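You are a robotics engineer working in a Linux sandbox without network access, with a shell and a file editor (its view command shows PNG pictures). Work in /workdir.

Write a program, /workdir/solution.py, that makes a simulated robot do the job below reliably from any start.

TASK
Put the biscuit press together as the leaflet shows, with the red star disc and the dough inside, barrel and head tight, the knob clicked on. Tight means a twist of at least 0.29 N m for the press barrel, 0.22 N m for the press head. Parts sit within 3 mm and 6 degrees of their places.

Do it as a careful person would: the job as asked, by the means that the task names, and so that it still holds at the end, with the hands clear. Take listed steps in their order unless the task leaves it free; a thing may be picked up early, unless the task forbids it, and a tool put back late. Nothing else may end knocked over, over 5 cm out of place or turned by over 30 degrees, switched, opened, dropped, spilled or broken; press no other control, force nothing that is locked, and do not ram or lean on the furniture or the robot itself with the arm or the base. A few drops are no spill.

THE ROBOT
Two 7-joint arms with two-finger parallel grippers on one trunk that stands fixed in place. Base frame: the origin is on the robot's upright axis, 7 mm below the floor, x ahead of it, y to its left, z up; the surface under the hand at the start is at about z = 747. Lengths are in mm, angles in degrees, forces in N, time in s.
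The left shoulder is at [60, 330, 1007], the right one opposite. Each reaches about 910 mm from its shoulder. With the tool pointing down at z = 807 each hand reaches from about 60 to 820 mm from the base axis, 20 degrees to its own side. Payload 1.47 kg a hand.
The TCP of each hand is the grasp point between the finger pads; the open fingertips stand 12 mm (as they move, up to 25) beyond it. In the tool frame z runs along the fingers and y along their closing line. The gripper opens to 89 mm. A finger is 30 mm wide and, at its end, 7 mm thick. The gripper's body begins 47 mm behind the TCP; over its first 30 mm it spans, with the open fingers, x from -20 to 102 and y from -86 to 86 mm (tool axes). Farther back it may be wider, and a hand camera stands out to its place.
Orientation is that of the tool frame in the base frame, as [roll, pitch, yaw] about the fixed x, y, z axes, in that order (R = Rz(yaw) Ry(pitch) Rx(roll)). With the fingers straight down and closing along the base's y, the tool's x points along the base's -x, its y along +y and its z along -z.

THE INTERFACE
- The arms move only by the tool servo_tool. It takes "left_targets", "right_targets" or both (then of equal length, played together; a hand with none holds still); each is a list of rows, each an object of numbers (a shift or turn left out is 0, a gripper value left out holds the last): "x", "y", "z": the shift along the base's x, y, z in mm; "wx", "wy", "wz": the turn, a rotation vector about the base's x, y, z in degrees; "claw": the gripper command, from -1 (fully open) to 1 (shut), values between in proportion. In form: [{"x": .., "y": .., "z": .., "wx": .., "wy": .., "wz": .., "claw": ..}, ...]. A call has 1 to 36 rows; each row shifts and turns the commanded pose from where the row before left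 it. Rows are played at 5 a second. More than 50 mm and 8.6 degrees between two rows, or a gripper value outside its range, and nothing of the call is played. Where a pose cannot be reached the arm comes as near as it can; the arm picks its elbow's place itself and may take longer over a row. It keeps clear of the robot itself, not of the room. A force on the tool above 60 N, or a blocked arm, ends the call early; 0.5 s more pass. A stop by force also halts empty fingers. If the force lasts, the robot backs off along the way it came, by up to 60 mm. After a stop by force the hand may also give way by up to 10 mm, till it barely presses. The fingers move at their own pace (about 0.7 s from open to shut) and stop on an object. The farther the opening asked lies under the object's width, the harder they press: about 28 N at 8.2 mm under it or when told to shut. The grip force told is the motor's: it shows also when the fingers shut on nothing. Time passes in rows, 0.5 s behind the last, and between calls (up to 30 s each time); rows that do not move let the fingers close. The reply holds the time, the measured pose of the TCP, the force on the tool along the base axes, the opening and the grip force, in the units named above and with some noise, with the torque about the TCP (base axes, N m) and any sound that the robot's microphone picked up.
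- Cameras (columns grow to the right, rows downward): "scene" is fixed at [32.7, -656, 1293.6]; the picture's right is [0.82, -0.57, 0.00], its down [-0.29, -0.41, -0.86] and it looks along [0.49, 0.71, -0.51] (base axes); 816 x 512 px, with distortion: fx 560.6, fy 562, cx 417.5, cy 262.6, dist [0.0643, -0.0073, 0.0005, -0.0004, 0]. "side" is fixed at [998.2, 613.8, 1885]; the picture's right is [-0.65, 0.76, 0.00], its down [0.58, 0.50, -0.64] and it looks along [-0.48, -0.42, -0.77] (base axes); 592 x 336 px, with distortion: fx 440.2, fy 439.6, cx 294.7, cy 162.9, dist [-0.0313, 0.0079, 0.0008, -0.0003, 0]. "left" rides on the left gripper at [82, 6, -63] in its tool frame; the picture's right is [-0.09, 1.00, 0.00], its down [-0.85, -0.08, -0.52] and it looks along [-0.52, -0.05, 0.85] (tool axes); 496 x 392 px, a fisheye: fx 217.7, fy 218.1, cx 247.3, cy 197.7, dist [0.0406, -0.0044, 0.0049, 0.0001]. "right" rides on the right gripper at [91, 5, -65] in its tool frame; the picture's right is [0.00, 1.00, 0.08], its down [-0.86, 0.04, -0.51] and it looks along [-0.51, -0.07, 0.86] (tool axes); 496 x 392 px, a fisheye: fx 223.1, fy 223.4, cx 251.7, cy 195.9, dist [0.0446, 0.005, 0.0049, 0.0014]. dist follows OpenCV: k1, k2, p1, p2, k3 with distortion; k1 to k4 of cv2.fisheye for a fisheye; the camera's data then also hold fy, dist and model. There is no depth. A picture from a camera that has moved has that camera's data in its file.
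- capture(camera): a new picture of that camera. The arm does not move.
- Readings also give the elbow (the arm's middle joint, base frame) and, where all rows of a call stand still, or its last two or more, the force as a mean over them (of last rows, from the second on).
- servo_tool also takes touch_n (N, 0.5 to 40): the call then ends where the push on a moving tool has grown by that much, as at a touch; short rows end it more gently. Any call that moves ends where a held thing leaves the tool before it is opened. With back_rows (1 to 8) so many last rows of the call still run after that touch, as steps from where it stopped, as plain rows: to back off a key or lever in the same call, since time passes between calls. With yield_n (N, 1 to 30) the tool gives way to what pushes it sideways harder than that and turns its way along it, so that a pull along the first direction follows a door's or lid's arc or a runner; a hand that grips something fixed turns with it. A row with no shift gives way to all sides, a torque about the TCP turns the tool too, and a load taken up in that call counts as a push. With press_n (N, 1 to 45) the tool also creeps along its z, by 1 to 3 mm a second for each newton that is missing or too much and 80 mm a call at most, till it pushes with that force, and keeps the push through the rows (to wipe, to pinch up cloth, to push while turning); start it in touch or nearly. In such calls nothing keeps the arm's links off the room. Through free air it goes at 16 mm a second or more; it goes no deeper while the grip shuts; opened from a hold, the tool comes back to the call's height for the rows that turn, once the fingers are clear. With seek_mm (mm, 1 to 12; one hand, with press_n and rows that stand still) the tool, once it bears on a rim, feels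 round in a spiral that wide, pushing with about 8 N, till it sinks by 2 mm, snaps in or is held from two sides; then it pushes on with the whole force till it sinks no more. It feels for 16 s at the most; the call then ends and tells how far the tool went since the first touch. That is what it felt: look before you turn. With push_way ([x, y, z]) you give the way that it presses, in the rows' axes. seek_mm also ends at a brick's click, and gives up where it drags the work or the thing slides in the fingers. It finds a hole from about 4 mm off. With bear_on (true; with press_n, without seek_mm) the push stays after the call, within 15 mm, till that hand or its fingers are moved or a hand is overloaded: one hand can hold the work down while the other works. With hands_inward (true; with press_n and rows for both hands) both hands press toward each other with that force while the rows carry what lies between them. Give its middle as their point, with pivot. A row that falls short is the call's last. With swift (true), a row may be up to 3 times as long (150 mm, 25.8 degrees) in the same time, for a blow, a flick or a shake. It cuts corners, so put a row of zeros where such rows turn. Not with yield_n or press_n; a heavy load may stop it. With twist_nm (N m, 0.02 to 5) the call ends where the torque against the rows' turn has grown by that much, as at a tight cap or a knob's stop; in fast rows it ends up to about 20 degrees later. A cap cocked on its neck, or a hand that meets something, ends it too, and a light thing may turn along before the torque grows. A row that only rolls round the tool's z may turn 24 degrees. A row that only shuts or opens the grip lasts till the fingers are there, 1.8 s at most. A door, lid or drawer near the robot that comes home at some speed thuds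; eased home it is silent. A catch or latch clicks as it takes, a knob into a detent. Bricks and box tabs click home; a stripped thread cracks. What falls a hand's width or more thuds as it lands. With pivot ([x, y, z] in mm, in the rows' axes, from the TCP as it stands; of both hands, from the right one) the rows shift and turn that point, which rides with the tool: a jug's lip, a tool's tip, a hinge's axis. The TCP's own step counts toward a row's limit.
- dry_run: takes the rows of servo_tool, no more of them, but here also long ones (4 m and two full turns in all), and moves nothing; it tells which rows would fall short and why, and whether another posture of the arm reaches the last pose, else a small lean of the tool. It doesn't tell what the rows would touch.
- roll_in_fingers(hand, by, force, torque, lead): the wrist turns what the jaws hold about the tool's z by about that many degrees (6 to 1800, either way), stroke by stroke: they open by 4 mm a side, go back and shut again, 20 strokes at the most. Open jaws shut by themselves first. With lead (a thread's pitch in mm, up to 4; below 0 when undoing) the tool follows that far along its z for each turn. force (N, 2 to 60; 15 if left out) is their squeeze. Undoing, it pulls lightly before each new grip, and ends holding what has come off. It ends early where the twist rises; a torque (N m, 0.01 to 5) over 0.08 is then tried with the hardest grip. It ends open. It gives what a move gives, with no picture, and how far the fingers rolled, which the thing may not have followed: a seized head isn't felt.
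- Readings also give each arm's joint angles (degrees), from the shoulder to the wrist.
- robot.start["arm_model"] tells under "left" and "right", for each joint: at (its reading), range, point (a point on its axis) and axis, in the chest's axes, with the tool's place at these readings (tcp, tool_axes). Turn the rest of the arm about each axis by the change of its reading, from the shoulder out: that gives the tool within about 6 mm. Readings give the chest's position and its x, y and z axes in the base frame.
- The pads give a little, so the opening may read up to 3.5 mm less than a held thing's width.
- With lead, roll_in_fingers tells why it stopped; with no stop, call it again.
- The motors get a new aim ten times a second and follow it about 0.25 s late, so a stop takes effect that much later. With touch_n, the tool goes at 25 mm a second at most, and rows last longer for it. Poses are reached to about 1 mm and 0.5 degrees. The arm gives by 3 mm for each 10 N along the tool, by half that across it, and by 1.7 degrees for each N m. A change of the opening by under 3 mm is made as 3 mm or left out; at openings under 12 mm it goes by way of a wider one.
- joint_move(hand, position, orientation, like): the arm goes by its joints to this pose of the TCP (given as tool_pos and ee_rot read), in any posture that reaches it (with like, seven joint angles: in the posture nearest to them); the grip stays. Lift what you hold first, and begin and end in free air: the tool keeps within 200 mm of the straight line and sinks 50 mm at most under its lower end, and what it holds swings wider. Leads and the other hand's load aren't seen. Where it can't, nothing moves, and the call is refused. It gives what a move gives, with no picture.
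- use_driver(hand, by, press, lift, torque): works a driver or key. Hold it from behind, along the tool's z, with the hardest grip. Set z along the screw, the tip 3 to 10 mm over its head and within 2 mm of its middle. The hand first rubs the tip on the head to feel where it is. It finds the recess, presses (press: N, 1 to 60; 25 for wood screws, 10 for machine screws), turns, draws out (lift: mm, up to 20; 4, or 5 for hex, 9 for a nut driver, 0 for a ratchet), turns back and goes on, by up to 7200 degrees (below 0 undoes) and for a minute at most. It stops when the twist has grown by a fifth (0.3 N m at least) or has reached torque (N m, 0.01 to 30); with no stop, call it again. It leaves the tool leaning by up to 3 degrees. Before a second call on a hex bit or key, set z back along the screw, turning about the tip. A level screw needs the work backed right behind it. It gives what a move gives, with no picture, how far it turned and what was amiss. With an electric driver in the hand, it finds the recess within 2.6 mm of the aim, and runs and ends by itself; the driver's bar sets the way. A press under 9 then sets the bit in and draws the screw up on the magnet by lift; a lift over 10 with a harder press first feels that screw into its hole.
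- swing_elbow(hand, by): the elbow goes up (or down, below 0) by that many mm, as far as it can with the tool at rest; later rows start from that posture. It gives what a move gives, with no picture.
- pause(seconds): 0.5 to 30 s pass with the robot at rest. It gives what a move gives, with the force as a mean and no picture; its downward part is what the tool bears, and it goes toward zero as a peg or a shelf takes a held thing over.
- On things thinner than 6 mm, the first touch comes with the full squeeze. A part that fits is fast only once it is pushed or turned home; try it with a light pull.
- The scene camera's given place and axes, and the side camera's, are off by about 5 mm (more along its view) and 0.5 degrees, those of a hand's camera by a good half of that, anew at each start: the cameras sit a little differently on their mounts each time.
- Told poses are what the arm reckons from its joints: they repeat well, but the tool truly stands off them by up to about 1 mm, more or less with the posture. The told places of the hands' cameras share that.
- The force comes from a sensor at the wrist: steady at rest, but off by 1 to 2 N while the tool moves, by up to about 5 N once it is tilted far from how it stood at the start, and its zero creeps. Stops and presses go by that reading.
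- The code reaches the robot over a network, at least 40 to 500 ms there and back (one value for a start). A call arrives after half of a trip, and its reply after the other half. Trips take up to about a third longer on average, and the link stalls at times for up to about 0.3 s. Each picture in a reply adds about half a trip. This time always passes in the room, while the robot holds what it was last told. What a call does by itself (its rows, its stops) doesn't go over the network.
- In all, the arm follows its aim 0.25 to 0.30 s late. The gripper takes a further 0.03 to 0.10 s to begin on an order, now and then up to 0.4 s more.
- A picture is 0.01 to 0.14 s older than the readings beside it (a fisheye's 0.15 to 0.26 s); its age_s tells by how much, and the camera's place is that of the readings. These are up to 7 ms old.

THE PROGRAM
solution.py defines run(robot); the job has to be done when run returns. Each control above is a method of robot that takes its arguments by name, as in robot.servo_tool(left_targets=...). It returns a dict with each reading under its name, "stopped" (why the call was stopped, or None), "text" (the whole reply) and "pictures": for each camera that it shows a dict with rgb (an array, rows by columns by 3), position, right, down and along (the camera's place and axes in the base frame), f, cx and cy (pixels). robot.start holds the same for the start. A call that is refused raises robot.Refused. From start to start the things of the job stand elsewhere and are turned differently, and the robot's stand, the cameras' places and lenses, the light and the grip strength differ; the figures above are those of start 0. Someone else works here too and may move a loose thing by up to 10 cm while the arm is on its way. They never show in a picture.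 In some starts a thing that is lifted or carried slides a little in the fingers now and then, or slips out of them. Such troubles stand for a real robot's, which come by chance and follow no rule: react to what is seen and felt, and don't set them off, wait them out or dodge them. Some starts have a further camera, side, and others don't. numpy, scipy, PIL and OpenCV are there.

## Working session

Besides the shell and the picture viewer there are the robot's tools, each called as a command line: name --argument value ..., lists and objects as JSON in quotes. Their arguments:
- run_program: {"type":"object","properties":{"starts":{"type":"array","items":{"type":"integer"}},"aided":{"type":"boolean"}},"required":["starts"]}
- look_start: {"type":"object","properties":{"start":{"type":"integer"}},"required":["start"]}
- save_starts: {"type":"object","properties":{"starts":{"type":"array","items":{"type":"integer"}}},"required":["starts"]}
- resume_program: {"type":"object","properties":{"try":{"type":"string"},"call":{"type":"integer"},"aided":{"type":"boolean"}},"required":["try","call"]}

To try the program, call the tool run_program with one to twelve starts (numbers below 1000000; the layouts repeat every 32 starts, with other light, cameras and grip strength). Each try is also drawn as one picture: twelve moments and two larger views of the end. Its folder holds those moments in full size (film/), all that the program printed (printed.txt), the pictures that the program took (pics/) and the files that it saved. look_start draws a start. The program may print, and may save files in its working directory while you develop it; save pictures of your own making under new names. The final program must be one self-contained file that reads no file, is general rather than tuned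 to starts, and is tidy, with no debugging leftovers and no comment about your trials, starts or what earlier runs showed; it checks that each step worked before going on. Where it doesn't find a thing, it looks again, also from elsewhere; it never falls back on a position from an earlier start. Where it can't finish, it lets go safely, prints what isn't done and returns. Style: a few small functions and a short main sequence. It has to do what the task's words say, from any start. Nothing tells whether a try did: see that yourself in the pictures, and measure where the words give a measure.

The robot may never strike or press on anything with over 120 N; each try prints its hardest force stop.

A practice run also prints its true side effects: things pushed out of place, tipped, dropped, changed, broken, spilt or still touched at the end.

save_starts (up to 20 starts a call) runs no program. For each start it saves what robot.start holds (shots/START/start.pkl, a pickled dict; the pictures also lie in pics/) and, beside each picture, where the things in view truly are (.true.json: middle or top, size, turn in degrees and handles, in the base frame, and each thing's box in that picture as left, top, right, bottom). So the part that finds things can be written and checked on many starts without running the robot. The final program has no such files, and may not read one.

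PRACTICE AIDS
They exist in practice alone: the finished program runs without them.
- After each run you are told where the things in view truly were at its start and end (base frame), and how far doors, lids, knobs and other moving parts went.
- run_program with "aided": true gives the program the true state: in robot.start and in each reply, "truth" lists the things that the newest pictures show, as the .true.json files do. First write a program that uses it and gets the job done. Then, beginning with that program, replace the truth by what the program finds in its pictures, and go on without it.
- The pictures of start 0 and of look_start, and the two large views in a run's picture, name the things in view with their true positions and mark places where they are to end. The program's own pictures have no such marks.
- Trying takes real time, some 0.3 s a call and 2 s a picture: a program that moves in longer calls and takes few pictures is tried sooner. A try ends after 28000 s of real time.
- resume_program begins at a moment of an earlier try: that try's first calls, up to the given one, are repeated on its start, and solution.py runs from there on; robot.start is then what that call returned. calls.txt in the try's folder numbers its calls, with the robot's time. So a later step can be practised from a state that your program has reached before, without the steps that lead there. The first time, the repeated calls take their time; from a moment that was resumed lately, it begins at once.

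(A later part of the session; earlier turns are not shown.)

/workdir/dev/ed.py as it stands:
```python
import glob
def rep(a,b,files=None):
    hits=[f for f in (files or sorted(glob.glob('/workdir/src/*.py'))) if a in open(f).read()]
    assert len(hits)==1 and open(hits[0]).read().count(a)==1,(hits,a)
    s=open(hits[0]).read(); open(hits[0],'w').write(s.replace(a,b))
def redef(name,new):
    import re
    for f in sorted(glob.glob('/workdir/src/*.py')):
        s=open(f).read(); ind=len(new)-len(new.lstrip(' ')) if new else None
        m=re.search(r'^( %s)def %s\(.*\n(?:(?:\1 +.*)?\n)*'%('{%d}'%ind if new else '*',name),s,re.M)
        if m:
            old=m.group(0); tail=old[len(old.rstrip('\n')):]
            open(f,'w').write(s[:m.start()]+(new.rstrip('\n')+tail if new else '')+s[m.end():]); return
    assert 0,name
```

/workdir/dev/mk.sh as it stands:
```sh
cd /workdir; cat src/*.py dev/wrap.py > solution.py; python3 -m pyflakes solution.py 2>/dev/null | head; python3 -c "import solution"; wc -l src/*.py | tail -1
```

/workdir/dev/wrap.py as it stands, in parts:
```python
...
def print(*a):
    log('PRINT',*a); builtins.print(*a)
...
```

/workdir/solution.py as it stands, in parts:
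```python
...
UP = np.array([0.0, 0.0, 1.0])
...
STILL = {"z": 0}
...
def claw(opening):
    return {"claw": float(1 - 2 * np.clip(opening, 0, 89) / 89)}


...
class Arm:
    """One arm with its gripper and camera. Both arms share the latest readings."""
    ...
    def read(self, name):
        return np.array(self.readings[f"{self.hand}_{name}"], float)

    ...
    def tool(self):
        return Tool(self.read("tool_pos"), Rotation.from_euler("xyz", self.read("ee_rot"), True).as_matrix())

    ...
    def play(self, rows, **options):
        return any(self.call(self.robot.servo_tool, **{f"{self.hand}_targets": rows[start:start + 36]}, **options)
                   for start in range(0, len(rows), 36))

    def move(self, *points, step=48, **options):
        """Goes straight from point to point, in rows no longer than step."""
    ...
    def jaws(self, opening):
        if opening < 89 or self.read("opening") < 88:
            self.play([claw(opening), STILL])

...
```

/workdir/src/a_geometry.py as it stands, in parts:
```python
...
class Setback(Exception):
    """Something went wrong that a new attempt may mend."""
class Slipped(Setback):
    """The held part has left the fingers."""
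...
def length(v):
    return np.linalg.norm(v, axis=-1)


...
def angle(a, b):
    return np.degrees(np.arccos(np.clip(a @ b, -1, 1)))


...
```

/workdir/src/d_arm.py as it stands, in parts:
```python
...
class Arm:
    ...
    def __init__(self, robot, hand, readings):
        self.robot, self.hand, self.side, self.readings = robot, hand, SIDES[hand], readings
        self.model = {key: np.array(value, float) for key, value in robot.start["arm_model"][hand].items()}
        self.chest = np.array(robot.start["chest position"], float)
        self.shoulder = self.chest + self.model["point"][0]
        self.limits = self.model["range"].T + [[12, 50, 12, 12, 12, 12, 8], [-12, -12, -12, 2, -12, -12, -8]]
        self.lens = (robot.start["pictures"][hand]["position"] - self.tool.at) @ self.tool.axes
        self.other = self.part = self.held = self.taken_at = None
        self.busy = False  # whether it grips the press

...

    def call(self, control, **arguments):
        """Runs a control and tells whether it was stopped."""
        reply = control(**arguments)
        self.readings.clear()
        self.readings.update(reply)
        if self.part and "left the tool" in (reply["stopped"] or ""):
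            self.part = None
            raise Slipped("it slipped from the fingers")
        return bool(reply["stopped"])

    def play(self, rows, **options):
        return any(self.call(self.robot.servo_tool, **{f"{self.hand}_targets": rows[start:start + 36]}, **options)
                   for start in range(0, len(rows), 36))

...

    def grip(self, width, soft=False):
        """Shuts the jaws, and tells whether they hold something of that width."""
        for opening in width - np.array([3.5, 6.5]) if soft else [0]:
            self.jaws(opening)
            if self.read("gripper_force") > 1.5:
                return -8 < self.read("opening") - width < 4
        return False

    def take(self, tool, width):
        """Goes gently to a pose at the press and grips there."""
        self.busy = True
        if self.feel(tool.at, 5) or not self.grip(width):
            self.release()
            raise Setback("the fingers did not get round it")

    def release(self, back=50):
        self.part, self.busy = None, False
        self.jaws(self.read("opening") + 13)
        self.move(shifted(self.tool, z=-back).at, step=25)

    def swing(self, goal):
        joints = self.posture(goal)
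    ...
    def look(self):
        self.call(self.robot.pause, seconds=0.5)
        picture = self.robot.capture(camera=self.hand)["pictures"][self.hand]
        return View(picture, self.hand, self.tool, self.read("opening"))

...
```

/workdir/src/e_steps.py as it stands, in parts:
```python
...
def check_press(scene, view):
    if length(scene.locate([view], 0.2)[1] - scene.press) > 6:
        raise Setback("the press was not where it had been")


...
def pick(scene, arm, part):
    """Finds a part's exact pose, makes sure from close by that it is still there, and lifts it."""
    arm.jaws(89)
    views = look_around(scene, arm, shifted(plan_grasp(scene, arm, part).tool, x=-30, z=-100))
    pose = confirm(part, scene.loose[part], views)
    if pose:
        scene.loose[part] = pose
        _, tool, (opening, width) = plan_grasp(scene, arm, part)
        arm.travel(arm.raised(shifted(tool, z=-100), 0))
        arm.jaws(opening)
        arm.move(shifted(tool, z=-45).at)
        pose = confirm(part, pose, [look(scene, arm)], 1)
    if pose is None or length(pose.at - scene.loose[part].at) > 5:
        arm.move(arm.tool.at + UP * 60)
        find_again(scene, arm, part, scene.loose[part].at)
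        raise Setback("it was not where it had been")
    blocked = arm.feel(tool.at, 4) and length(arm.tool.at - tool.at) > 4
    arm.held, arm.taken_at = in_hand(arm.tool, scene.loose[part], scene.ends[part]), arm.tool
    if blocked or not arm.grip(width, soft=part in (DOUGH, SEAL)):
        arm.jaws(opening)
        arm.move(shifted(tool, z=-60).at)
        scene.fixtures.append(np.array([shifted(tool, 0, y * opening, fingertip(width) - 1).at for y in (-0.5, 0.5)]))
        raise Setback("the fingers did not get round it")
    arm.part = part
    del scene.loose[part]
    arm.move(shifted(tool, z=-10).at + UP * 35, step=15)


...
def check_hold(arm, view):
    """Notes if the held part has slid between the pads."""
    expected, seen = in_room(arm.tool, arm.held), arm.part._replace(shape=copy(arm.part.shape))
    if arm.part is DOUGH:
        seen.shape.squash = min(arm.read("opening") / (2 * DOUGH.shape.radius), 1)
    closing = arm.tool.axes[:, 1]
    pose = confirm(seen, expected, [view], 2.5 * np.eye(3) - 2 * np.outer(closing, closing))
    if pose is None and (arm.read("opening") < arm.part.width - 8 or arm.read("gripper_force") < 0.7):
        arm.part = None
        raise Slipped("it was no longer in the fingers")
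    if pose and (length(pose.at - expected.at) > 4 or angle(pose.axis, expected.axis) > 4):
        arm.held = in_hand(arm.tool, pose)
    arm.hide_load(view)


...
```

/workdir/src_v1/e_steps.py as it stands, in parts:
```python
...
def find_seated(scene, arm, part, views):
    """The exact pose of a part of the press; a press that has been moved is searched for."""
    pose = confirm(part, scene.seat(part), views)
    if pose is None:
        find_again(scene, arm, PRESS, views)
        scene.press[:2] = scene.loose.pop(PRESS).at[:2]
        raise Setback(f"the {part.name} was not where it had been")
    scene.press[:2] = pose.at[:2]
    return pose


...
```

View /workdir/v/s.png

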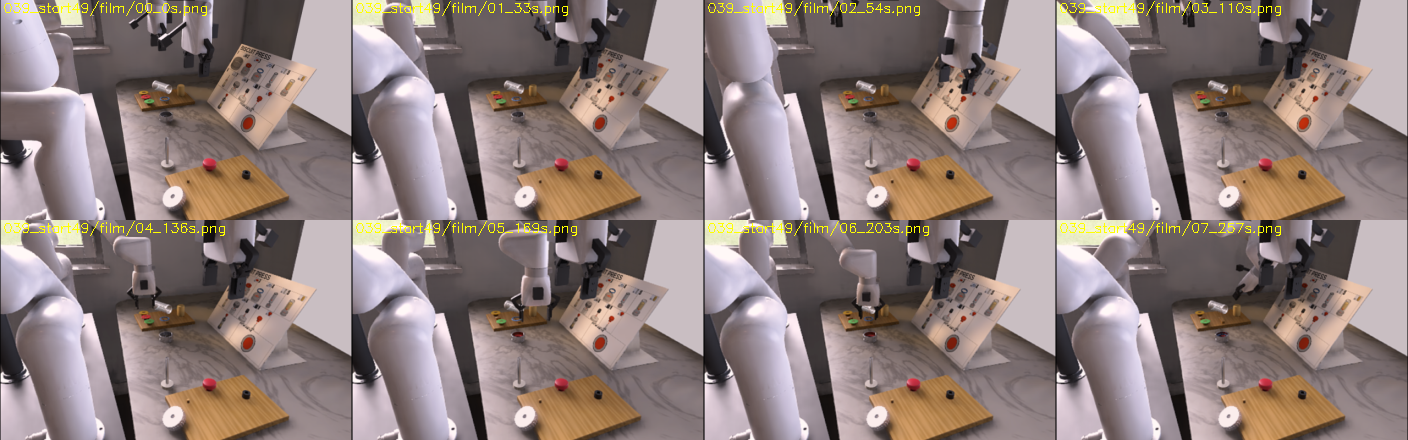

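resume_program --try "037_start49" --call 344 --aided true

```text
start 49: the program ran to its end; ended at 576 s after 12 calls; force stops 0; side effects: press dough broken; press dough is still touched; picture: runs/040_start49/film.png
truly, at the start (base frame, mm): press foot ring middle [420.0, 63.0, 745.0], turned -116.0 degrees; star disc middle [391.0, 263.0, 762.0], turned -98.0 degrees; sealing ring middle [467.0, 211.0, 760.0], turned -104.0 degrees; dough log middle [567.0, 253.0, 774.0], turned -62.0 degrees; plunger middle [319.0, -222.0, 783.0], turned -77.0 degrees; stop collar middle [499.0, -363.0, 754.0], turned -32.0 degrees; press barrel middle [500.0, 342.0, 769.0], turned -158.0 degrees; press head middle [284.0, -367.0, 752.0], turned 140.0 degrees; plunger knob middle [421.0, -297.0, 761.0], turned -161.0 degrees; diamond disc middle [391.0, 205.0, 762.0], turned -93.0 degrees; disc stand middle [479.0, 258.0, 746.0], turned -93.0 degrees; flower disc middle [397.0, 320.0, 762.0], turned -93.0 degrees; plunger stand middle [425.0, -367.0, 744.0], turned -90.0 degrees; biscuit press leaflet middle [742.0, -58.0, 864.0], turned -95.0 degrees
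truly, at the end (base frame, mm): press foot ring middle [420.0, 61.0, 745.0], turned -111.0 degrees; star disc middle [421.0, 62.0, 744.0], turned -89.0 degrees; sealing ring middle [420.0, 61.0, 748.0], turned -86.0 degrees; dough log middle [567.0, 253.0, 818.0], turned -63.0 degrees; plunger middle [319.0, -222.0, 783.0], turned -77.0 degrees; stop collar middle [499.0, -363.0, 754.0], turned -32.0 degrees; press barrel middle [420.0, 61.0, 801.0], turned -35.0 degrees; press head middle [284.0, -367.0, 752.0], turned 140.0 degrees; plunger knob middle [421.0, -297.0, 761.0], turned -161.0 degrees; disc stand middle [479.0, 258.0, 746.0], turned -93.0 degrees; diamond disc middle [391.0, 205.0, 762.0], turned -93.0 degrees; flower disc middle [397.0, 320.0, 762.0], turned -93.0 degrees; plunger stand middle [425.0, -367.0, 744.0], turned -90.0 degrees; biscuit press leaflet middle [742.0, -58.0, 864.0], turned -95.0 degrees
```

```bash
cd /workdir && cut -c1-400 runs/040*/log.txt
```

```text
31.9 561.1  30.8 19.8 [-0.6  0.2 -0.1] [(array([  0.6,   1.9, -33.6]), 0)]
still 561.9 the held thing left  34.1 0.0 [-0.4  0.2 -0.5] [(array([  0.7,   1.9, -33.6]), 0)]
still 562.8  31.7 1.9 [-0.5  0.1  0. ] [(array([  0.5,   1.9, -33.8]), 0)]
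still 563.6  31.7 1.2 [-0.2  0.1 -0.2] [(array([  0.5,   1.9, -33.8]), 0)]
28.8 565.5 the held thing left  29.7 3.0 [-0.5  0.1 -0.5] [(array([  0.7,   1.8, -34. ]), 0)]
still 566.4  29.3 1.7 [-0.5  0.  -0.4] [(array([  0.7,   1.8, -34. ]), 0)]
still 567.4  29.3 2.1 [-0.4  0.1 -0.6] [(array([  0.7,   1.8, -34. ]), 0)]
still 568.2  29.3 2.4 [-0.3  0.1 -0.5] [(array([  0.7,   1.8, -34. ]), 0)]
up 570.1  29.3 1.8 [-0.1  0.  -0.8] [(array([  0.7,   1.9, -34.8]), 0)]
shake 572.2  29.3 1.3 [ 0.1  0.1 -0.5] [(array([  0.1,   1.9, -34.8]), 0)]
shake 574.3  29.3 1.5 [-0.3 -0.1 -0.4] [(array([  0. ,   1.3, -34.9]), 0)]
shake 576.4  29.3 1.8 [-0.1  0.  -1. ] [(array([  0.6,   1.9, -34.2]), 0)]
```

```bash
cd /workdir && cat > dev/b2.py <<'E'

np.set_printoptions(precision=1,suppress=True,linewidth=250)
def log(*a):
    with open('log.txt','a') as f: print(*a,file=f)
def run(robot):
    rd=dict(robot.start); arm=Arm.__new__(Arm); arm.robot=robot; arm.hand='left'; arm.readings=rd; arm.part=None
    def say(n): log(n,rd['time_s'],(rd['stopped'] or '')[30:50],arm.read('opening'),arm.read('gripper_force'),rd.get('left_mean force',[0,0,9])[2],*[(t['centre']-arm.tool.at,t['tilt']) for t in rd['truth'] if t['name']=='dough log'][0])
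    p=arm.tool.at
    for o in (33.5,32.7,31.9,31.2,30.5):
        arm.play([claw(o)]); say(o)
        arm.play([STILL]*5); say(' still'); arm.play([STILL]*5); say(' still')
        arm.play([{'z':-1}]*5+[STILL]*3); say(' down')
        arm.play([{'z':2}]*5+[STILL]*10); say(' up')
        arm.play([{'z':-1}]*5+[STILL])
        arm.jaws(51); arm.move(p)
E
cat src/*.py dev/b2.py > solution.py
```

```text
(no output)
```

resume_program --try "037_start49" --call 344 --aided true

```text
start 49: the program ran to its end; ended at 632 s after 40 calls; force stops 0; side effects: the hand isn't clear of press dough; picture: runs/041_start49/film.png
truly, at the start (base frame, mm): press foot ring middle [420.0, 63.0, 745.0], turned -116.0 degrees; star disc middle [391.0, 263.0, 762.0], turned -98.0 degrees; sealing ring middle [467.0, 211.0, 760.0], turned -104.0 degrees; dough log middle [567.0, 253.0, 774.0], turned -62.0 degrees; plunger middle [319.0, -222.0, 783.0], turned -77.0 degrees; stop collar middle [499.0, -363.0, 754.0], turned -32.0 degrees; press barrel middle [500.0, 342.0, 769.0], turned -158.0 degrees; press head middle [284.0, -367.0, 752.0], turned 140.0 degrees; plunger knob middle [421.0, -297.0, 761.0], turned -161.0 degrees; diamond disc middle [391.0, 205.0, 762.0], turned -93.0 degrees; disc stand middle [479.0, 258.0, 746.0], turned -93.0 degrees; flower disc middle [397.0, 320.0, 762.0], turned -93.0 degrees; plunger stand middle [425.0, -367.0, 744.0], turned -90.0 degrees; biscuit press leaflet middle [742.0, -58.0, 864.0], turned -95.0 degrees
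truly, at the end (base frame, mm): press foot ring middle [420.0, 61.0, 745.0], turned -111.0 degrees; star disc middle [421.0, 62.0, 744.0], turned -89.0 degrees; sealing ring middle [420.0, 61.0, 748.0], turned -86.0 degrees; dough log middle [566.0, 252.0, 774.0], turned -71.0 degrees; plunger middle [319.0, -222.0, 783.0], turned -77.0 degrees; stop collar middle [499.0, -363.0, 754.0], turned -32.0 degrees; press barrel middle [420.0, 61.0, 801.0], turned -35.0 degrees; press head middle [284.0, -367.0, 752.0], turned 140.0 degrees; plunger knob middle [421.0, -297.0, 761.0], turned -161.0 degrees; disc stand middle [479.0, 258.0, 746.0], turned -93.0 degrees; diamond disc middle [391.0, 205.0, 762.0], turned -93.0 degrees; flower disc middle [397.0, 320.0, 762.0], turned -93.0 degrees; plunger stand middle [425.0, -367.0, 744.0], turned -90.0 degrees; biscuit press leaflet middle [742.0, -58.0, 864.0], turned -95.0 degrees
```

```bash
cd /workdir && cut -c1-400 runs/041*/log.txt
```

```text
33.5 561.1  33.7 1.6 -0.31 [  0.6   1.9 -33.4] 0
 still 562.8  33.7 1.0 -0.07 [  0.6   1.9 -33.4] 0
 still 564.5  33.7 1.2 -0.02 [  0.6   1.9 -33.4] 0
 down 565.8 the held thing left  33.7 2.1 9 [  0.5   1.9 -30.8] 0
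 up 569.5  33.7 1.2 -0.65 [  0.2   1.1 -30.3] 0
32.7 574.8  33.2 1.6 0.14 [  0.1   1.9 -33.5] 0
 still 576.5  33.2 0.9 0.35 [  0.1   1.9 -33.5] 0
 still 578.2  33.2 1.1 0.41 [  0.1   1.9 -33.5] 0
 down 579.4 the held thing left  33.2 2.3 9 [  0.8   2.  -30.2] 0
 up 583.1  32.8 1.7 -0.48 [  0.9   1.1 -30. ] 0
31.9 588.5  31.9 2.8 -0.24 [  0.8   1.  -33.5] 0
 still 590.2  31.9 2.3 -0.09 [  0.8   1.  -33.5] 0
 still 591.9  31.9 1.6 -0.06 [  0.8   1.  -33.5] 0
 down 594.2  31.9 2.6 1.87 [  0.1   1.8 -29.2] 0
 up 597.9  31.9 2.5 -0.93 [  0.2   2.  -29.7] 0
31.2 603.3  31.9 2.5 0.0 [  0.2   1.3 -33.2] 0
 still 605.0  31.9 2.4 0.3 [  0.2   1.3 -33.2] 0
 still 606.7  31.9 2.6 0.35 [  0.2   1.3 -33.2] 0
 down 609.0  31.9 2.5 1.84 [  0.4   1.  -28.8] 0
 up 612.7  31.9 2.6 -0.84 [  0.4   1.  -29.6] 0
30.5 618.3  27.9 19.4 0.01 [ -0.1   0.9 -34.5] 0
 still 619.0 the held thing left  31.7 0.1 0.07 [  1.    0.9 -33.3] 0
 still 621.3  30.8 1.5 0.09 [  0.8   0.9 -33.6] 0
 down 623.6  30.4 1.8 1.88 [ -0.3   0.8 -28.4] 0
 up 627.3  30.4 1.2 -0.64 [  0.8   0.7 -29. ] 0
```

```bash
cd /workdir && cat > dev/b2.py <<'E'

np.set_printoptions(precision=1,suppress=True,linewidth=250)
def log(*a):
    with open('log.txt','a') as f: print(*a,file=f)
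def run(robot):
    rd=dict(robot.start); arm=Arm.__new__(Arm); arm.robot=robot; arm.hand='left'; arm.readings=rd; arm.part=None
    def say(n): log(n,rd['time_s'],(rd['stopped'] or '')[30:50],arm.read('opening'),arm.read('gripper_force'),arm.tool.at[2],*[(t['centre']-arm.tool.at,t['tilt']) for t in rd['truth'] if t['name']=='dough log'][0])
    p=arm.tool.at
    for k in range(6):
        arm.jaws(31.9); say('31.9')
        for i in range(5 if k==0 else 1): arm.play([STILL])
        if k==0:
            for i in range(4): arm.play([{'z':11.25}]); say(' up')
        else: arm.move(p+UP*45,step=15); say(' up')
        arm.play([STILL]*20); say(' still')
        if arm.read('gripper_force')<0.4: break
        arm.move(p,step=10); arm.jaws(51)
E
cat src/*.py dev/b2.py > solution.py
```

```text
(no output)
```

resume_program --try "037_start49" --call 344 --aided true

```text
start 49: the program ran to its end; ended at 637 s after 43 calls; force stops 0; side effects: the hand isn't clear of press dough; picture: runs/042_start49/film.png
truly, at the start (base frame, mm): press foot ring middle [420.0, 63.0, 745.0], turned -116.0 degrees; star disc middle [391.0, 263.0, 762.0], turned -98.0 degrees; sealing ring middle [467.0, 211.0, 760.0], turned -104.0 degrees; dough log middle [567.0, 253.0, 774.0], turned -62.0 degrees; plunger middle [319.0, -222.0, 783.0], turned -77.0 degrees; stop collar middle [499.0, -363.0, 754.0], turned -32.0 degrees; press barrel middle [500.0, 342.0, 769.0], turned -158.0 degrees; press head middle [284.0, -367.0, 752.0], turned 140.0 degrees; plunger knob middle [421.0, -297.0, 761.0], turned -161.0 degrees; diamond disc middle [391.0, 205.0, 762.0], turned -93.0 degrees; disc stand middle [479.0, 258.0, 746.0], turned -93.0 degrees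; flower disc middle [397.0, 320.0, 762.0], turned -93.0 degrees; plunger stand middle [425.0, -367.0, 744.0], turned -90.0 degrees; biscuit press leaflet middle [742.0, -58.0, 864.0], turned -95.0 degrees
truly, at the end (base frame, mm): press foot ring middle [420.0, 61.0, 745.0], turned -111.0 degrees; star disc middle [421.0, 62.0, 744.0], turned -89.0 degrees; sealing ring middle [420.0, 61.0, 748.0], turned -86.0 degrees; dough log middle [567.0, 253.0, 774.0], turned -63.0 degrees; plunger middle [319.0, -222.0, 783.0], turned -77.0 degrees; stop collar middle [499.0, -363.0, 754.0], turned -32.0 degrees; press barrel middle [420.0, 61.0, 801.0], turned -35.0 degrees; press head middle [284.0, -367.0, 752.0], turned 140.0 degrees; plunger knob middle [421.0, -297.0, 761.0], turned -161.0 degrees; disc stand middle [479.0, 258.0, 746.0], turned -93.0 degrees; diamond disc middle [391.0, 205.0, 762.0], turned -93.0 degrees; flower disc middle [397.0, 320.0, 762.0], turned -93.0 degrees; plunger stand middle [425.0, -367.0, 744.0], turned -90.0 degrees; biscuit press leaflet middle [742.0, -58.0, 864.0], turned -95.0 degrees
```

```bash
cd /workdir && cut -c1-400 runs/042*/log.txt
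```

```text
31.9 561.8 the held thing left  34.1 0.0 807.6 [  0.7   1.9 -33.6] 0
 up 567.2  31.7 1.9 818.8 [  1.1   2.1 -34.8] 0
 up 568.1  31.7 2.2 829.9 [  0.5   2.1 -33.9] 0
 up 569.0  31.7 1.6 841.3 [  0.3   2.1 -34.3] 0
 up 569.9  31.7 1.1 852.4 [  0.2   2.  -34.4] 0
 still 574.6  31.7 1.3 852.7 [  0.    1.9 -34.7] 0
31.9 579.1  31.9 1.8 806.7 [  0.4   2.  -32.7] 0
 up 581.7  31.9 0.7 852.6 [  0.9   2.  -33.6] 0
 still 586.4  31.9 1.5 852.4 [  0.9   2.  -33.4] 0
31.9 590.9  31.7 2.0 807.8 [  0.9   1.9 -33.8] 0
 up 593.3  31.2 2.2 852.0 [  0.2   1.4 -34. ] 0
 still 598.0  31.2 2.1 851.8 [  0.2   1.4 -33.8] 0
31.9 602.9  31.7 1.9 807.5 [  0.4   1.7 -33.5] 0
 up 605.3  31.7 1.7 852.1 [  0.4   2.  -34.1] 0
 still 610.0  31.7 2.1 851.9 [  0.3   1.9 -33.9] 0
31.9 614.5  31.7 2.0 807.8 [  0.9   1.9 -33.8] 0
 up 616.9  31.2 1.9 852.1 [  0.7   1.4 -34.1] 0
 still 621.6  31.2 2.0 852.1 [  0.6   1.6 -34.1] 0
31.9 626.4 the held thing left  32.8 0.4 806.8 [  0.9   1.7 -32.8] 0
 up 629.0  32.8 0.6 851.9 [  0.8   2.  -32.9] 0
 still 633.7  32.8 1.1 852.2 [  0.6   2.1 -33.2] 0
```

```bash
cd /workdir/dev; cat > p5.py <<'E'
from ed import *
redef('call','''    def call(self, control, **arguments):
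        """Runs a control and tells whether it was stopped."""
        reply = control(**arguments)
        self.readings.clear()
        self.readings.update(reply)
        if self.part and "left the tool" in (reply["stopped"] or ""):
            self.check_load()
            raise Setback("it shifted in the fingers")
        return bool(reply["stopped"])

    def wait(self, seconds):
        self.readings.update(self.robot.pause(seconds=seconds))
''')
redef('grip','''    def grip(self, width, soft=False):
        """Shuts the jaws, on a soft thing just a little, and tells whether they hold something of that width."""
        self.width = width
        self.jaws(width - 3.5 if soft else 0)
        if soft:
            self.wait(2)
        return self.is_gripping()

    def is_gripping(self):
        for _ in range(4):
            if self.read("gripper_force") > 0.6:
                return -8 < self.read("opening") - self.width < 4
            self.wait(0.7)
        return False

    def check_load(self):
        self.wait(0.7)
        if not self.is_gripping():
            self.part = None
            raise Slipped("it slipped from the fingers")
''')
rep('self.other = self.part = self.held = self.taken_at = None','self.other = self.part = self.width = self.held = self.taken_at = None')
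rep('        self.call(self.robot.pause, seconds=0.5)\n','        self.wait(0.5)\n')
rep('''    if pose is None and (arm.read("opening") < arm.part.width - 8 or arm.read("gripper_force") < 0.7):
        arm.part = None
        raise Slipped("it was no longer in the fingers")
    if pose and (length(pose.at - expected.at) > 4 or angle(pose.axis, expected.axis) > 4):''','''    if pose is None:
        arm.check_load()
    elif length(pose.at - expected.at) > 4 or angle(pose.axis, expected.axis) > 4:''')
rep('scene.press) > 6:\n        raise Setback("the press was not where','scene.press) > 15:\n        raise Setback("the press was not where')
rep('UP * 35, step=15)','UP * 35, step=10)')
E
python3 p5.py && sh mk.sh; cd ..; for s in 35 36 46; do grep -h "hook\|PRINT\|SEARCH\|UNSEEN\|servo.*out of\|REFUSED" runs/037_start$s/log.txt | cut -c1-140; done; grep -h "see check_hold" runs/03[147]*/log.txt | awk '{$1=$2=$3=$4="";print}' | sort | grep -v barrel | sed 's/oc [0-9.]* //' | cut -c1-90
```

```text
 1368 total
 208 369   hook depth 8.4
 209 371 PRINT set the barrel on: its other end has to go down
 214 384 PRINT set the barrel on: it was laid down to be taken by its top
 250 450   hook depth 3.4
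 349 614 PRINT The barrel took a twist of 0.50 N m.
 420 745 PRINT put the plunger in: it was laid down to be taken by its top
 597 1036 PRINT The head took a twist of 0.40 N m.
 737 1258 PRINT The press is put together.
 203 321   hook depth 8.4
 204 323 PRINT set the barrel on: its other end has to go down
 208 334 PRINT set the barrel on: it was laid down to be taken by its top
 243 391   hook depth 2.9
 346 546 PRINT The barrel took a twist of 0.53 N m.
 566 873 PRINT The head took a twist of 0.34 N m.
 708 1072 PRINT The press is put together.
 187 360   hook depth 2.9
 286 547 PRINT The barrel took a twist of 0.46 N m.
 387 728   UNSEEN pick head s 0.03 oc 0.14 d [0. 0. 0.] err [-49.7 -57.1  -0.6] tilt 0/0
 403 752   SEARCH head 4 0.99 [ 466.6 -262.4  767.5] [-0.4 -0.4 -0.5] tilt 5/0
 403 752 PRINT set the head on: it was not where it had been
 537 1003 PRINT The head took a twist of 0.45 N m.
 678 1248 PRINT The press is put together.
    collar s 0.80 d [0.2 1.1 0.5] err [ 0.5 0.9 -0.2] tilt 0/0
    collar s 0.94 d [-1.4 0.1 -1. ] err [-1.1 0. 0.4] tilt 0/0
    collar s 0.96 d [-0.2 -0.8 1.1] err [-0.3 -0.9 1.8] tilt 0/0
    collar s 1.02 d [-0.7 0.8 -0.6] err [-1.3 -0.3 -1. ] tilt 0/0
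    collar s 1.03 d [-0.4 -0.3 -0.3] err [-0.5 0.5 0.3] tilt 0/0
    collar s 1.08 d [-1.1 0.7 1. ] err [-1.3 0.8 1.1] tilt 0/0
    collar s 1.14 d [-0.4 0.1 0.1] err [-1.5 0.9 0.3] tilt 0/0
    dough s 0.74 d [ 0.5 -1.8 -2.8] err [-0.4 -2. -0.6] tilt 0/0
    dough s 0.74 d [ 6.2 3.7 -0.9] err [ 6.5 5.9 -0.6] tilt 10/168
    dough s 0.85 d [ 0.3 0.9 -0.8] err [-0.2 0.2 1.4] tilt 0/0
    dough s 0.88 d [-0.1 -0.5 -0.8] err [ 0.5 -0.8 -0.8] tilt 0/0
    dough s 0.90 d [0.8 0.7 0.6] err [0.3 1.7 1.4] tilt 0/0
    dough s 0.95 d [ 0.7 -0. -1.4] err [1. 1. 1.5] tilt 0/0
    dough s 0.98 d [ 0.4 0.2 -0.6] err [-0.6 -0.9 1.6] tilt 0/0
    dough s 1.03 d [ 0.4 -0.3 -1.1] err [ 0.8 -0.1 1.1] tilt 0/0
    dough s 1.04 d [ 1.5 0.5 -1.8] err [1.9 1.3 0. ] tilt 0/180
    head s 0.68 d [ 1.4 1.3 -0.6] err [ 1.4 1.5 -0.9] tilt 0/1
    head s 0.81 d [-0. 0. 1.4] err [0.3 0.5 0.7] tilt 0/0
    head s 0.89 d [-0.2 -0.7 1.7] err [-0.7 0.3 2.5] tilt 0/0
    head s 0.91 d [-1.1 0.5 -1. ] err [-0.9 -0. -0.4] tilt 0/0
    head s 0.99 d [0.2 0.1 0.7] err [-0.1 1.8 -0.3] tilt 0/0
    head s 1.02 d [0.1 0.8 1.3] err [0.6 0. 1.2] tilt 0/0
    head s 1.11 d [-1.4 1. 0.4] err [-1.8 1.8 0.7] tilt 0/1
    knob s 0.52 d [-0.9 -0.5 0.5] err [-1.3 -0.4 1.1] tilt 0/0
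    knob s 0.60 d [-0.2 -0.6 0.6] err [-0.3 0.1 2. ] tilt 0/0
    knob s 0.61 d [-0.3 -1.3 1.8] err [-0.8 -1.4 -0.5] tilt 6/8
    knob s 0.61 d [-0.7 0.9 0.9] err [-0.4 -0.1 0.8] tilt 0/1
    knob s 0.66 d [ 0. -0.5 -0.2] err [-0.7 0.1 0.3] tilt 0/0
    knob s 0.68 d [-0.5 0.1 0.5] err [-0.6 0.2 1.3] tilt 0/0
    knob s 0.77 d [-0.5 0.2 0.1] err [-0.1 0.2 0.6] tilt 0/0
    plunger s 0.68 d [-0.2 -0.4 1.2] err [-1.1 0.9 1.9] tilt 0/0
    plunger s 0.73 d [-0.3 -0.2 -0. ] err [-0.4 0.9 2.2] tilt 0/0
    plunger s 0.75 d [-0.3 0.2 0.9] err [ 0. -0.3 1.3] tilt 0/0
    plunger s 0.84 d [-0. -0.1 1. ] err [0. 0.1 1.6] tilt 0/0
    plunger s 0.88 d [ 0.1 -0.6 2.8] err [-0. -0.6 2.7] tilt 0/0
    plunger s 0.92 d [-0.2 -1.3 1.8] err [-0. -0.7 1.7] tilt 0/0
    plunger s 0.95 d [-0.2 -0.5 0.9] err [-0.7 -0.7 0.7] tilt 0/0
    plunger s 0.97 d [-0.4 -0.7 2.7] err [-0.1 -0.3 3.2] tilt 0/0
    plunger s 1.03 d [-1.9 3.6 -0.5] err [-1.9 3.1 1.6] tilt 0/0
    sealing ring s 0.80 d [-0. -0.5 -2.4] err [-0.2 -1.7 -1.6] tilt 0/1
    sealing ring s 0.82 d [ 0.2 -0.9 -1.8] err [ 0.6 -2.5 -1.6] tilt 0/0
    sealing ring s 0.85 d [-0.4 -1.5 -1.9] err [ 0.1 -1.7 -1.2] tilt 0/0
    sealing ring s 0.86 d [-0.6 -1.5 -1.7] err [-0.2 -1.1 -1.6] tilt 0/1
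    sealing ring s 0.90 d [-0.2 -1.4 -2.7] err [-0.3 -1. -1.2] tilt 0/0
    sealing ring s 0.91 d [-0.2 -1.5 -2.6] err [-0.1 -1.3 -2.3] tilt 0/1
    sealing ring s 0.92 d [ 0.8 -1.4 -1.8] err [ 0.9 -1.7 -1.5] tilt 0/1
    sealing ring s 0.94 d [ 0.7 -1.6 -2.9] err [ 0.2 -1.9 -0.9] tilt 0/0
    sealing ring s 0.95 d [ 0.1 -2. -2.6] err [-0.1 -0.9 -2.2] tilt 0/0
    sealing ring s 0.96 d [ 0.4 -1.6 -1.7] err [ 0.5 -0.9 -0.7] tilt 0/1
    sealing ring s 0.97 d [-0.4 -1.3 -2.6] err [-1.1 -2.1 -1. ] tilt 0/0
    star disc s 0.75 d [ 1.8 -0.3 0. ] err [ 0.7 -1.7 -0.6] tilt 0/0
    star disc s 0.80 d [ 0.3 0.2 -0.3] err [-0.1 -0.9 -0.2] tilt 0/0
    star disc s 0.86 d [ 1. -1.8 -0.8] err [ 0.9 -2.9 -1.5] tilt 0/1
    star disc s 0.89 d [ 0.5 -1.9 -1.3] err [ 1. -2.1 -0.8] tilt 0/0
    star disc s 0.90 d [ 0.1 -0.9 -0.8] err [-0. -0.5 -1.3] tilt 0/0
    star disc s 0.95 d [ 0.1 -1.5 -0.6] err [-0.3 -1.5 -1.4] tilt 0/0
    star disc s 0.95 d [ 0.2 -0.8 -0.7] err [ 0.5 -1.6 -1.7] tilt 0/0
    star disc s 0.95 d [-0.1 -2. -2. ] err [-0.6 -2. -2.1] tilt 0/0
    star disc s 0.99 d [ 0. -1.7 -1.4] err [-0.6 -2.4 -1.4] tilt 0/1
    star disc s 0.99 d [-0.5 -1.3 -1.1] err [ 0.2 -1.2 -0.8] tilt 0/0
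    star disc s 1.04 d [ 0.1 -1.8 -0.8] err [-1.1 -2.7 -0.5] tilt 0/0
```

run_program --starts '[49,51,42,52,55,62,34,39]' --aided true

```text
start 49: the program ran to its end; ended at 1226 s after 764 calls; force stops 0; side effects: none; picture: runs/043_start49/film.png
truly, at the start (base frame, mm): press foot ring middle [420.0, 63.0, 745.0], turned -116.0 degrees; star disc middle [391.0, 263.0, 762.0], turned -98.0 degrees; sealing ring middle [467.0, 211.0, 760.0], turned -104.0 degrees; dough log middle [567.0, 253.0, 774.0], turned -62.0 degrees; plunger middle [319.0, -222.0, 783.0], turned -77.0 degrees; stop collar middle [499.0, -363.0, 754.0], turned -32.0 degrees; press barrel middle [500.0, 342.0, 769.0], turned -158.0 degrees; press head middle [284.0, -367.0, 752.0], turned 140.0 degrees; plunger knob middle [421.0, -297.0, 761.0], turned -161.0 degrees; diamond disc middle [391.0, 205.0, 762.0], turned -93.0 degrees; disc stand middle [479.0, 258.0, 746.0], turned -93.0 degrees; flower disc middle [397.0, 320.0, 762.0], turned -93.0 degrees; plunger stand middle [425.0, -367.0, 744.0], turned -90.0 degrees; biscuit press leaflet middle [742.0, -58.0, 864.0], turned -95.0 degrees
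truly, at the end (base frame, mm): press foot ring middle [421.0, 60.0, 745.0], turned -112.0 degrees; star disc middle [422.0, 59.0, 744.0], turned -91.0 degrees; sealing ring middle [422.0, 59.0, 748.0], turned -117.0 degrees; dough log middle [421.0, 60.0, 773.0], turned -66.0 degrees; plunger middle [421.0, 60.0, 851.0], turned -78.0 degrees; stop collar middle [421.0, 60.0, 866.0], turned -32.0 degrees; press barrel middle [421.0, 60.0, 801.0], turned -36.0 degrees; press head middle [421.0, 60.0, 849.0], turned -33.0 degrees; plunger knob middle [421.0, 60.0, 907.0], turned -160.0 degrees; flower disc middle [397.0, 320.0, 762.0], turned -93.0 degrees; plunger stand middle [425.0, -367.0, 744.0], turned -90.0 degrees; diamond disc middle [391.0, 205.0, 762.0], turned -93.0 degrees; disc stand middle [479.0, 258.0, 746.0], turned -93.0 degrees
The barrel took a twist of 0.45 N m.
set the head on: it did not go in
set the head on: it did not go in
The head took a twist of 0.45 N m.
The press is put together.

start 51: the program ran to its end; ended at 1027 s after 674 calls; force stops 0; side effects: none; picture: runs/043_start51/film.png
truly, at the start (base frame, mm): press foot ring middle [497.0, -124.0, 756.0], turned 34.0 degrees; star disc middle [520.0, 252.0, 773.0], turned -91.0 degrees; sealing ring middle [595.0, 200.0, 771.0], turned 97.0 degrees; dough log middle [422.0, 151.0, 768.0], turned 10.0 degrees; plunger middle [547.0, -472.0, 807.0], turned -171.0 degrees; stop collar middle [579.0, -226.0, 750.0], turned -5.0 degrees; press barrel middle [807.0, 213.0, 764.0], turned -5.0 degrees; press head middle [531.0, -328.0, 766.0], turned 156.0 degrees; plunger knob middle [455.0, -388.0, 771.0], turned -54.0 degrees; plunger stand middle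 [497.0, -380.0, 755.0], turned -110.0 degrees; diamond disc middle [514.0, 191.0, 773.0], turned -93.0 degrees; flower disc middle [521.0, 308.0, 773.0], turned -93.0 degrees; disc stand middle [601.0, 245.0, 757.0], turned -93.0 degrees
truly, at the end (base frame, mm): press foot ring middle [499.0, -11.0, 756.0], turned 34.0 degrees; star disc middle [500.0, -11.0, 755.0], turned -92.0 degrees; sealing ring middle [500.0, -11.0, 758.0], turned 79.0 degrees; dough log middle [500.0, -11.0, 782.0], turned 11.0 degrees; plunger middle [500.0, -11.0, 857.0], turned -173.0 degrees; stop collar middle [499.0, -11.0, 872.0], turned -3.0 degrees; press barrel middle [499.0, -11.0, 809.0], turned -85.0 degrees; press head middle [499.0, -11.0, 856.0], turned 173.0 degrees; plunger knob middle [500.0, -11.0, 911.0], turned -55.0 degrees; flower disc middle [521.0, 308.0, 773.0], turned -93.0 degrees; plunger stand middle [497.0, -380.0, 755.0], turned -110.0 degrees; diamond disc middle [514.0, 191.0, 773.0], turned -93.0 degrees; disc stand middle [601.0, 245.0, 757.0], turned -93.0 degrees
The barrel took a twist of 0.44 N m.
The head took a twist of 0.36 N m.
The press is put together.

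start 42: the program ran to its end; ended at 1013 s after 556 calls; force stops 0; side effects: none; picture: runs/043_start42/film.png
truly, at the start (base frame, mm): press foot ring middle [637.0, 92.0, 751.0], turned 151.0 degrees; star disc middle [512.0, 343.0, 768.0], turned 61.0 degrees; sealing ring middle [571.0, 270.0, 767.0], turned -111.0 degrees; dough log middle [471.0, 170.0, 764.0], turned -91.0 degrees; plunger middle [770.0, -184.0, 788.0], turned -122.0 degrees; stop collar middle [542.0, -413.0, 745.0], turned 167.0 degrees; press barrel middle [650.0, 226.0, 776.0], turned 90.0 degrees; press head middle [477.0, -249.0, 746.0], turned -171.0 degrees; plunger knob middle [771.0, -334.0, 767.0], turned 74.0 degrees; diamond disc middle [489.0, 289.0, 768.0], turned -108.0 degrees; flower disc middle [526.0, 401.0, 768.0], turned -108.0 degrees; disc stand middle [591.0, 318.0, 752.0], turned -108.0 degrees; plunger stand middle [684.0, -274.0, 750.0], turned -113.0 degrees
truly, at the end (base frame, mm): press foot ring middle [579.0, 1.0, 751.0], turned 151.0 degrees; star disc middle [579.0, 1.0, 751.0], turned 61.0 degrees; sealing ring middle [580.0, 2.0, 754.0], turned -125.0 degrees; dough log middle [471.0, 170.0, 764.0], turned -91.0 degrees; plunger middle [770.0, -184.0, 788.0], turned -122.0 degrees; stop collar middle [542.0, -413.0, 745.0], turned 167.0 degrees; press barrel middle [786.0, 93.0, 760.0], turned -174.0 degrees; press head middle [477.0, -249.0, 746.0], turned -171.0 degrees; plunger knob middle [771.0, -334.0, 767.0], turned 74.0 degrees; diamond disc middle [489.0, 289.0, 768.0], turned -108.0 degrees; flower disc middle [526.0, 401.0, 768.0], turned -108.0 degrees; disc stand middle [591.0, 318.0, 752.0], turned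 -108.0 degrees
the barrel: it slipped from the fingers
set the barrel on: it was not in its place
screw the barrel tight: the fingers did not get round it
screw the barrel tight: the fingers did not get round it
screw the barrel tight: the fingers did not get round it
screw the barrel tight: the fingers did not get round it
screw the barrel tight: the fingers did not get round it
screw the barrel tight: the fingers did not get round it
screw the barrel tight: the press was not where it had been
screw the barrel tight: the fingers did not get round it
Stopped, as 8 attempts failed. Not done: screw the barrel tight, put the dough in, put the plunger in, set the head on, screw the head tight, put the collar on, hold the rod, set the knob on, click the knob on, check the press.

start 52: the program ran to its end; ended at 371 s after 260 calls; force stops 1, the hardest at 60 N; side effects: none; picture: runs/043_start52/film.png
truly, at the start (base frame, mm): press foot ring middle [531.0, 170.0, 756.0], turned 99.0 degrees; star disc middle [430.0, 431.0, 774.0], turned 78.0 degrees; sealing ring middle [520.0, 417.0, 772.0], turned -72.0 degrees; dough log middle [392.0, 297.0, 768.0], turned -59.0 degrees; plunger middle [505.0, -108.0, 808.0], turned 96.0 degrees; stop collar middle [664.0, -130.0, 750.0], turned 40.0 degrees; press barrel middle [509.0, 315.0, 764.0], turned -164.0 degrees; press head middle [346.0, -163.0, 766.0], turned -139.0 degrees; plunger knob middle [598.0, -283.0, 758.0], turned 118.0 degrees; plunger stand middle [474.0, -167.0, 755.0], turned -87.0 degrees; diamond disc middle [445.0, 377.0, 774.0], turned -72.0 degrees; flower disc middle [409.0, 485.0, 774.0], turned -72.0 degrees; disc stand middle [509.0, 458.0, 757.0], turned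 -72.0 degrees
truly, at the end (base frame, mm): press foot ring middle [461.0, -16.0, 756.0], turned 36.0 degrees; star disc middle [427.0, 424.0, 774.0], turned 84.0 degrees; sealing ring middle [520.0, 417.0, 772.0], turned -72.0 degrees; dough log middle [392.0, 297.0, 768.0], turned -59.0 degrees; plunger middle [505.0, -108.0, 808.0], turned 96.0 degrees; stop collar middle [664.0, -130.0, 750.0], turned 40.0 degrees; press barrel middle [509.0, 315.0, 764.0], turned -164.0 degrees; press head middle [346.0, -163.0, 766.0], turned -139.0 degrees; plunger knob middle [598.0, -283.0, 758.0], turned 118.0 degrees; diamond disc middle [445.0, 377.0, 774.0], turned -72.0 degrees; flower disc middle [409.0, 485.0, 774.0], turned -72.0 degrees; disc stand middle [509.0, 458.0, 757.0], turned -72.0 degrees; plunger stand middle [474.0, -167.0, 755.0], turned -87.0 degrees
stand the foot ring up: it was not in its place
put the star disc in: it did not go in
put the star disc in: it did not go in
put the star disc in: it did not go in
put the star disc in: it did not go in
put the star disc in: the hand met something on its way
put the star disc in: it did not go in
put the star disc in: it did not go in
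put the star disc in: it did not go in
Stopped, as 8 attempts failed. Not done: put the star disc in, put the sealing ring in, set the barrel on, screw the barrel tight, put the dough in, put the plunger in, set the head on, screw the head tight, put the collar on, hold the rod, set the knob on, click the knob on, check the press.

start 55: the program ran to its end; ended at 1369 s after 765 calls; force stops 0; side effects: none; picture: runs/043_start55/film.png
truly, at the start (base frame, mm): press foot ring middle [443.0, -198.0, 762.0], turned 174.0 degrees; star disc middle [408.0, 221.0, 778.0], turned -96.0 degrees; sealing ring middle [485.0, 179.0, 777.0], turned -83.0 degrees; dough log middle [681.0, 200.0, 765.0], turned 96.0 degrees; plunger middle [628.0, -354.0, 801.0], turned -28.0 degrees; stop collar middle [452.0, -341.0, 772.0], turned -112.0 degrees; press barrel middle [570.0, 305.0, 786.0], turned -17.0 degrees; press head middle [564.0, -530.0, 771.0], turned 74.0 degrees; plunger knob middle [328.0, -273.0, 762.0], turned -134.0 degrees; diamond disc middle [413.0, 162.0, 778.0], turned -85.0 degrees; plunger stand middle [454.0, -419.0, 761.0], turned -109.0 degrees; disc stand middle [492.0, 226.0, 762.0], turned -85.0 degrees; flower disc middle [404.0, 278.0, 778.0], turned -85.0 degrees; biscuit press leaflet middle [773.0, -79.0, 881.0], turned -88.0 degrees
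truly, at the end (base frame, mm): press foot ring middle [433.0, 1.0, 762.0], turned -179.0 degrees; star disc middle [433.0, 0.0, 761.0], turned -109.0 degrees; sealing ring middle [433.0, 1.0, 765.0], turned -112.0 degrees; dough log middle [433.0, 1.0, 790.0], turned 108.0 degrees; plunger middle [433.0, 1.0, 870.0], turned -28.0 degrees; stop collar middle [433.0, 1.0, 886.0], turned -116.0 degrees; press barrel middle [433.0, 1.0, 819.0], turned -23.0 degrees; press head middle [433.0, 1.0, 869.0], turned -107.0 degrees; plunger knob middle [433.0, 1.0, 927.0], turned -149.0 degrees; flower disc middle [404.0, 278.0, 778.0], turned -85.0 degrees; plunger stand middle [453.0, -420.0, 761.0], turned -109.0 degrees; diamond disc middle [413.0, 162.0, 778.0], turned -85.0 degrees; disc stand middle [492.0, 226.0, 762.0], turned -85.0 degrees
set the barrel on: its other end has to go down
set the barrel on: it was laid down to be taken by its top
set the barrel on: it was laid down to be taken by its top
The barrel took a twist of 0.45 N m.
The head took a twist of 0.38 N m.
The press is put together.

start 62: the program ran to its end; ended at 1313 s after 693 calls; force stops 0; side effects: none; picture: runs/043_start62/film.png
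truly, at the start (base frame, mm): press foot ring middle [540.0, -4.0, 763.0], turned -14.0 degrees; star disc middle [418.0, 272.0, 779.0], turned 96.0 degrees; sealing ring middle [511.0, 248.0, 777.0], turned 88.0 degrees; dough log middle [524.0, 156.0, 766.0], turned 13.0 degrees; plunger middle [559.0, -411.0, 800.0], turned -110.0 degrees; stop collar middle [602.0, -232.0, 772.0], turned 61.0 degrees; press barrel middle [484.0, 346.0, 787.0], turned -169.0 degrees; press head middle [672.0, -296.0, 773.0], turned -15.0 degrees; plunger knob middle [487.0, -271.0, 778.0], turned 53.0 degrees; diamond disc middle [434.0, 217.0, 779.0], turned -78.0 degrees; flower disc middle [410.0, 329.0, 779.0], turned -78.0 degrees; plunger stand middle [571.0, -251.0, 762.0], turned -71.0 degrees; disc stand middle [507.0, 291.0, 763.0], turned -78.0 degrees
truly, at the end (base frame, mm): press foot ring middle [543.0, -9.0, 763.0], turned -26.0 degrees; star disc middle [543.0, -8.0, 762.0], turned 64.0 degrees; dough log middle [544.0, -8.0, 790.0], turned 104.0 degrees; plunger middle [542.0, -8.0, 867.0], turned -111.0 degrees; stop collar middle [542.0, -8.0, 882.0], turned 60.0 degrees; press barrel middle [543.0, -9.0, 818.0], turned 22.0 degrees; press head middle [543.0, -9.0, 866.0], turned -73.0 degrees; plunger knob middle [542.0, -8.0, 922.0], turned 50.0 degrees; flower disc middle [410.0, 329.0, 779.0], turned -78.0 degrees; diamond disc middle [434.0, 217.0, 779.0], turned -78.0 degrees; disc stand middle [507.0, 291.0, 763.0], turned -78.0 degrees; plunger stand middle [571.0, -251.0, 762.0], turned -71.0 degrees
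The barrel took a twist of 0.44 N m.
The head took a twist of 0.36 N m.
set the knob on: it was not where it had been
The press is put together.

start 34: the program ran to its end; ended at 967 s after 645 calls; force stops 1, the hardest at 85 N; side effects: none; picture: runs/043_start34/film.png
truly, at the start (base frame, mm): press foot ring middle [482.0, 7.0, 758.0], turned 56.0 degrees; star disc middle [284.0, 335.0, 773.0], turned 63.0 degrees; sealing ring middle [360.0, 285.0, 772.0], turned 103.0 degrees; dough log middle [384.0, 148.0, 771.0], turned -137.0 degrees; plunger middle [547.0, -324.0, 813.0], turned 106.0 degrees; stop collar middle [457.0, -430.0, 752.0], turned -70.0 degrees; press barrel middle [472.0, 403.0, 782.0], turned -158.0 degrees; press head middle [462.0, -307.0, 769.0], turned 132.0 degrees; plunger knob middle [366.0, -206.0, 759.0], turned -39.0 degrees; diamond disc middle [278.0, 278.0, 773.0], turned -95.0 degrees; disc stand middle [366.0, 328.0, 758.0], turned -95.0 degrees; flower disc middle [288.0, 392.0, 773.0], turned -95.0 degrees; plunger stand middle [418.0, -323.0, 757.0], turned -71.0 degrees; biscuit press leaflet middle [702.0, -42.0, 877.0], turned -94.0 degrees
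truly, at the end (base frame, mm): press foot ring middle [482.0, 1.0, 758.0], turned 55.0 degrees; dough log middle [483.0, 0.0, 786.0], turned -139.0 degrees; plunger middle [482.0, 2.0, 866.0], turned 106.0 degrees; stop collar middle [482.0, 1.0, 881.0], turned -70.0 degrees; press barrel middle [482.0, 1.0, 815.0], turned 150.0 degrees; press head middle [482.0, 1.0, 865.0], turned -159.0 degrees; plunger knob middle [482.0, 2.0, 923.0], turned -39.0 degrees; flower disc middle [288.0, 392.0, 773.0], turned -95.0 degrees; disc stand middle [366.0, 328.0, 758.0], turned -95.0 degrees; plunger stand middle [418.0, -323.0, 757.0], turned -71.0 degrees; diamond disc middle [278.0, 278.0, 773.0], turned -95.0 degrees
The barrel took a twist of 0.57 N m.
The head took a twist of 0.41 N m.
The press is put together.

start 39: the program ran to its end; ended at 374 s after 223 calls; force stops 1, the hardest at 60 N; side effects: none; picture: runs/043_start39/film.png
truly, at the start (base frame, mm): press foot ring middle [566.0, -28.0, 757.0], turned -1.0 degrees; star disc middle [405.0, 264.0, 775.0], turned -112.0 degrees; sealing ring middle [484.0, 212.0, 774.0], turned 97.0 degrees; dough log middle [527.0, 124.0, 770.0], turned 60.0 degrees; plunger middle [293.0, -232.0, 794.0], turned -93.0 degrees; stop collar middle [482.0, -250.0, 767.0], turned 78.0 degrees; press barrel middle [603.0, 377.0, 775.0], turned 31.0 degrees; press head middle [317.0, -432.0, 753.0], turned -119.0 degrees; plunger knob middle [538.0, -274.0, 773.0], turned -111.0 degrees; plunger stand middle [449.0, -291.0, 756.0], turned -83.0 degrees; diamond disc middle [396.0, 210.0, 775.0], turned -94.0 degrees; flower disc middle [404.0, 323.0, 775.0], turned -94.0 degrees; biscuit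 press leaflet middle [762.0, -166.0, 877.0], turned -88.0 degrees; disc stand middle [488.0, 261.0, 759.0], turned -94.0 degrees
truly, at the end (base frame, mm): press foot ring middle [454.0, -13.0, 757.0], turned -2.0 degrees; star disc middle [417.0, 266.0, 772.0], turned -123.0 degrees; sealing ring middle [484.0, 212.0, 774.0], turned 97.0 degrees; dough log middle [527.0, 124.0, 770.0], turned 60.0 degrees; plunger middle [293.0, -232.0, 794.0], turned -93.0 degrees; stop collar middle [482.0, -250.0, 767.0], turned 78.0 degrees; press barrel middle [603.0, 377.0, 775.0], turned 31.0 degrees; press head middle [317.0, -432.0, 753.0], turned -119.0 degrees; plunger knob middle [538.0, -274.0, 773.0], turned -111.0 degrees; flower disc middle [404.0, 323.0, 775.0], turned -94.0 degrees; plunger stand middle [449.0, -291.0, 756.0], turned -83.0 degrees; diamond disc middle [396.0, 210.0, 775.0], turned -94.0 degrees; disc stand middle [488.0, 261.0, 759.0], turned -94.0 degrees
put the star disc in: it did not go in
put the star disc in: it did not go in
put the star disc in: the hand met something on its way
put the star disc in: it did not go in
put the star disc in: it did not go in
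put the star disc in: it did not go in
put the star disc in: it did not go in
put the star disc in: it did not go in
Stopped, as 8 attempts failed. Not done: put the star disc in, put the sealing ring in, set the barrel on, screw the barrel tight, put the dough in, put the plunger in, set the head on, screw the head tight, put the collar on, hold the rod, set the knob on, click the knob on, check the press.
```

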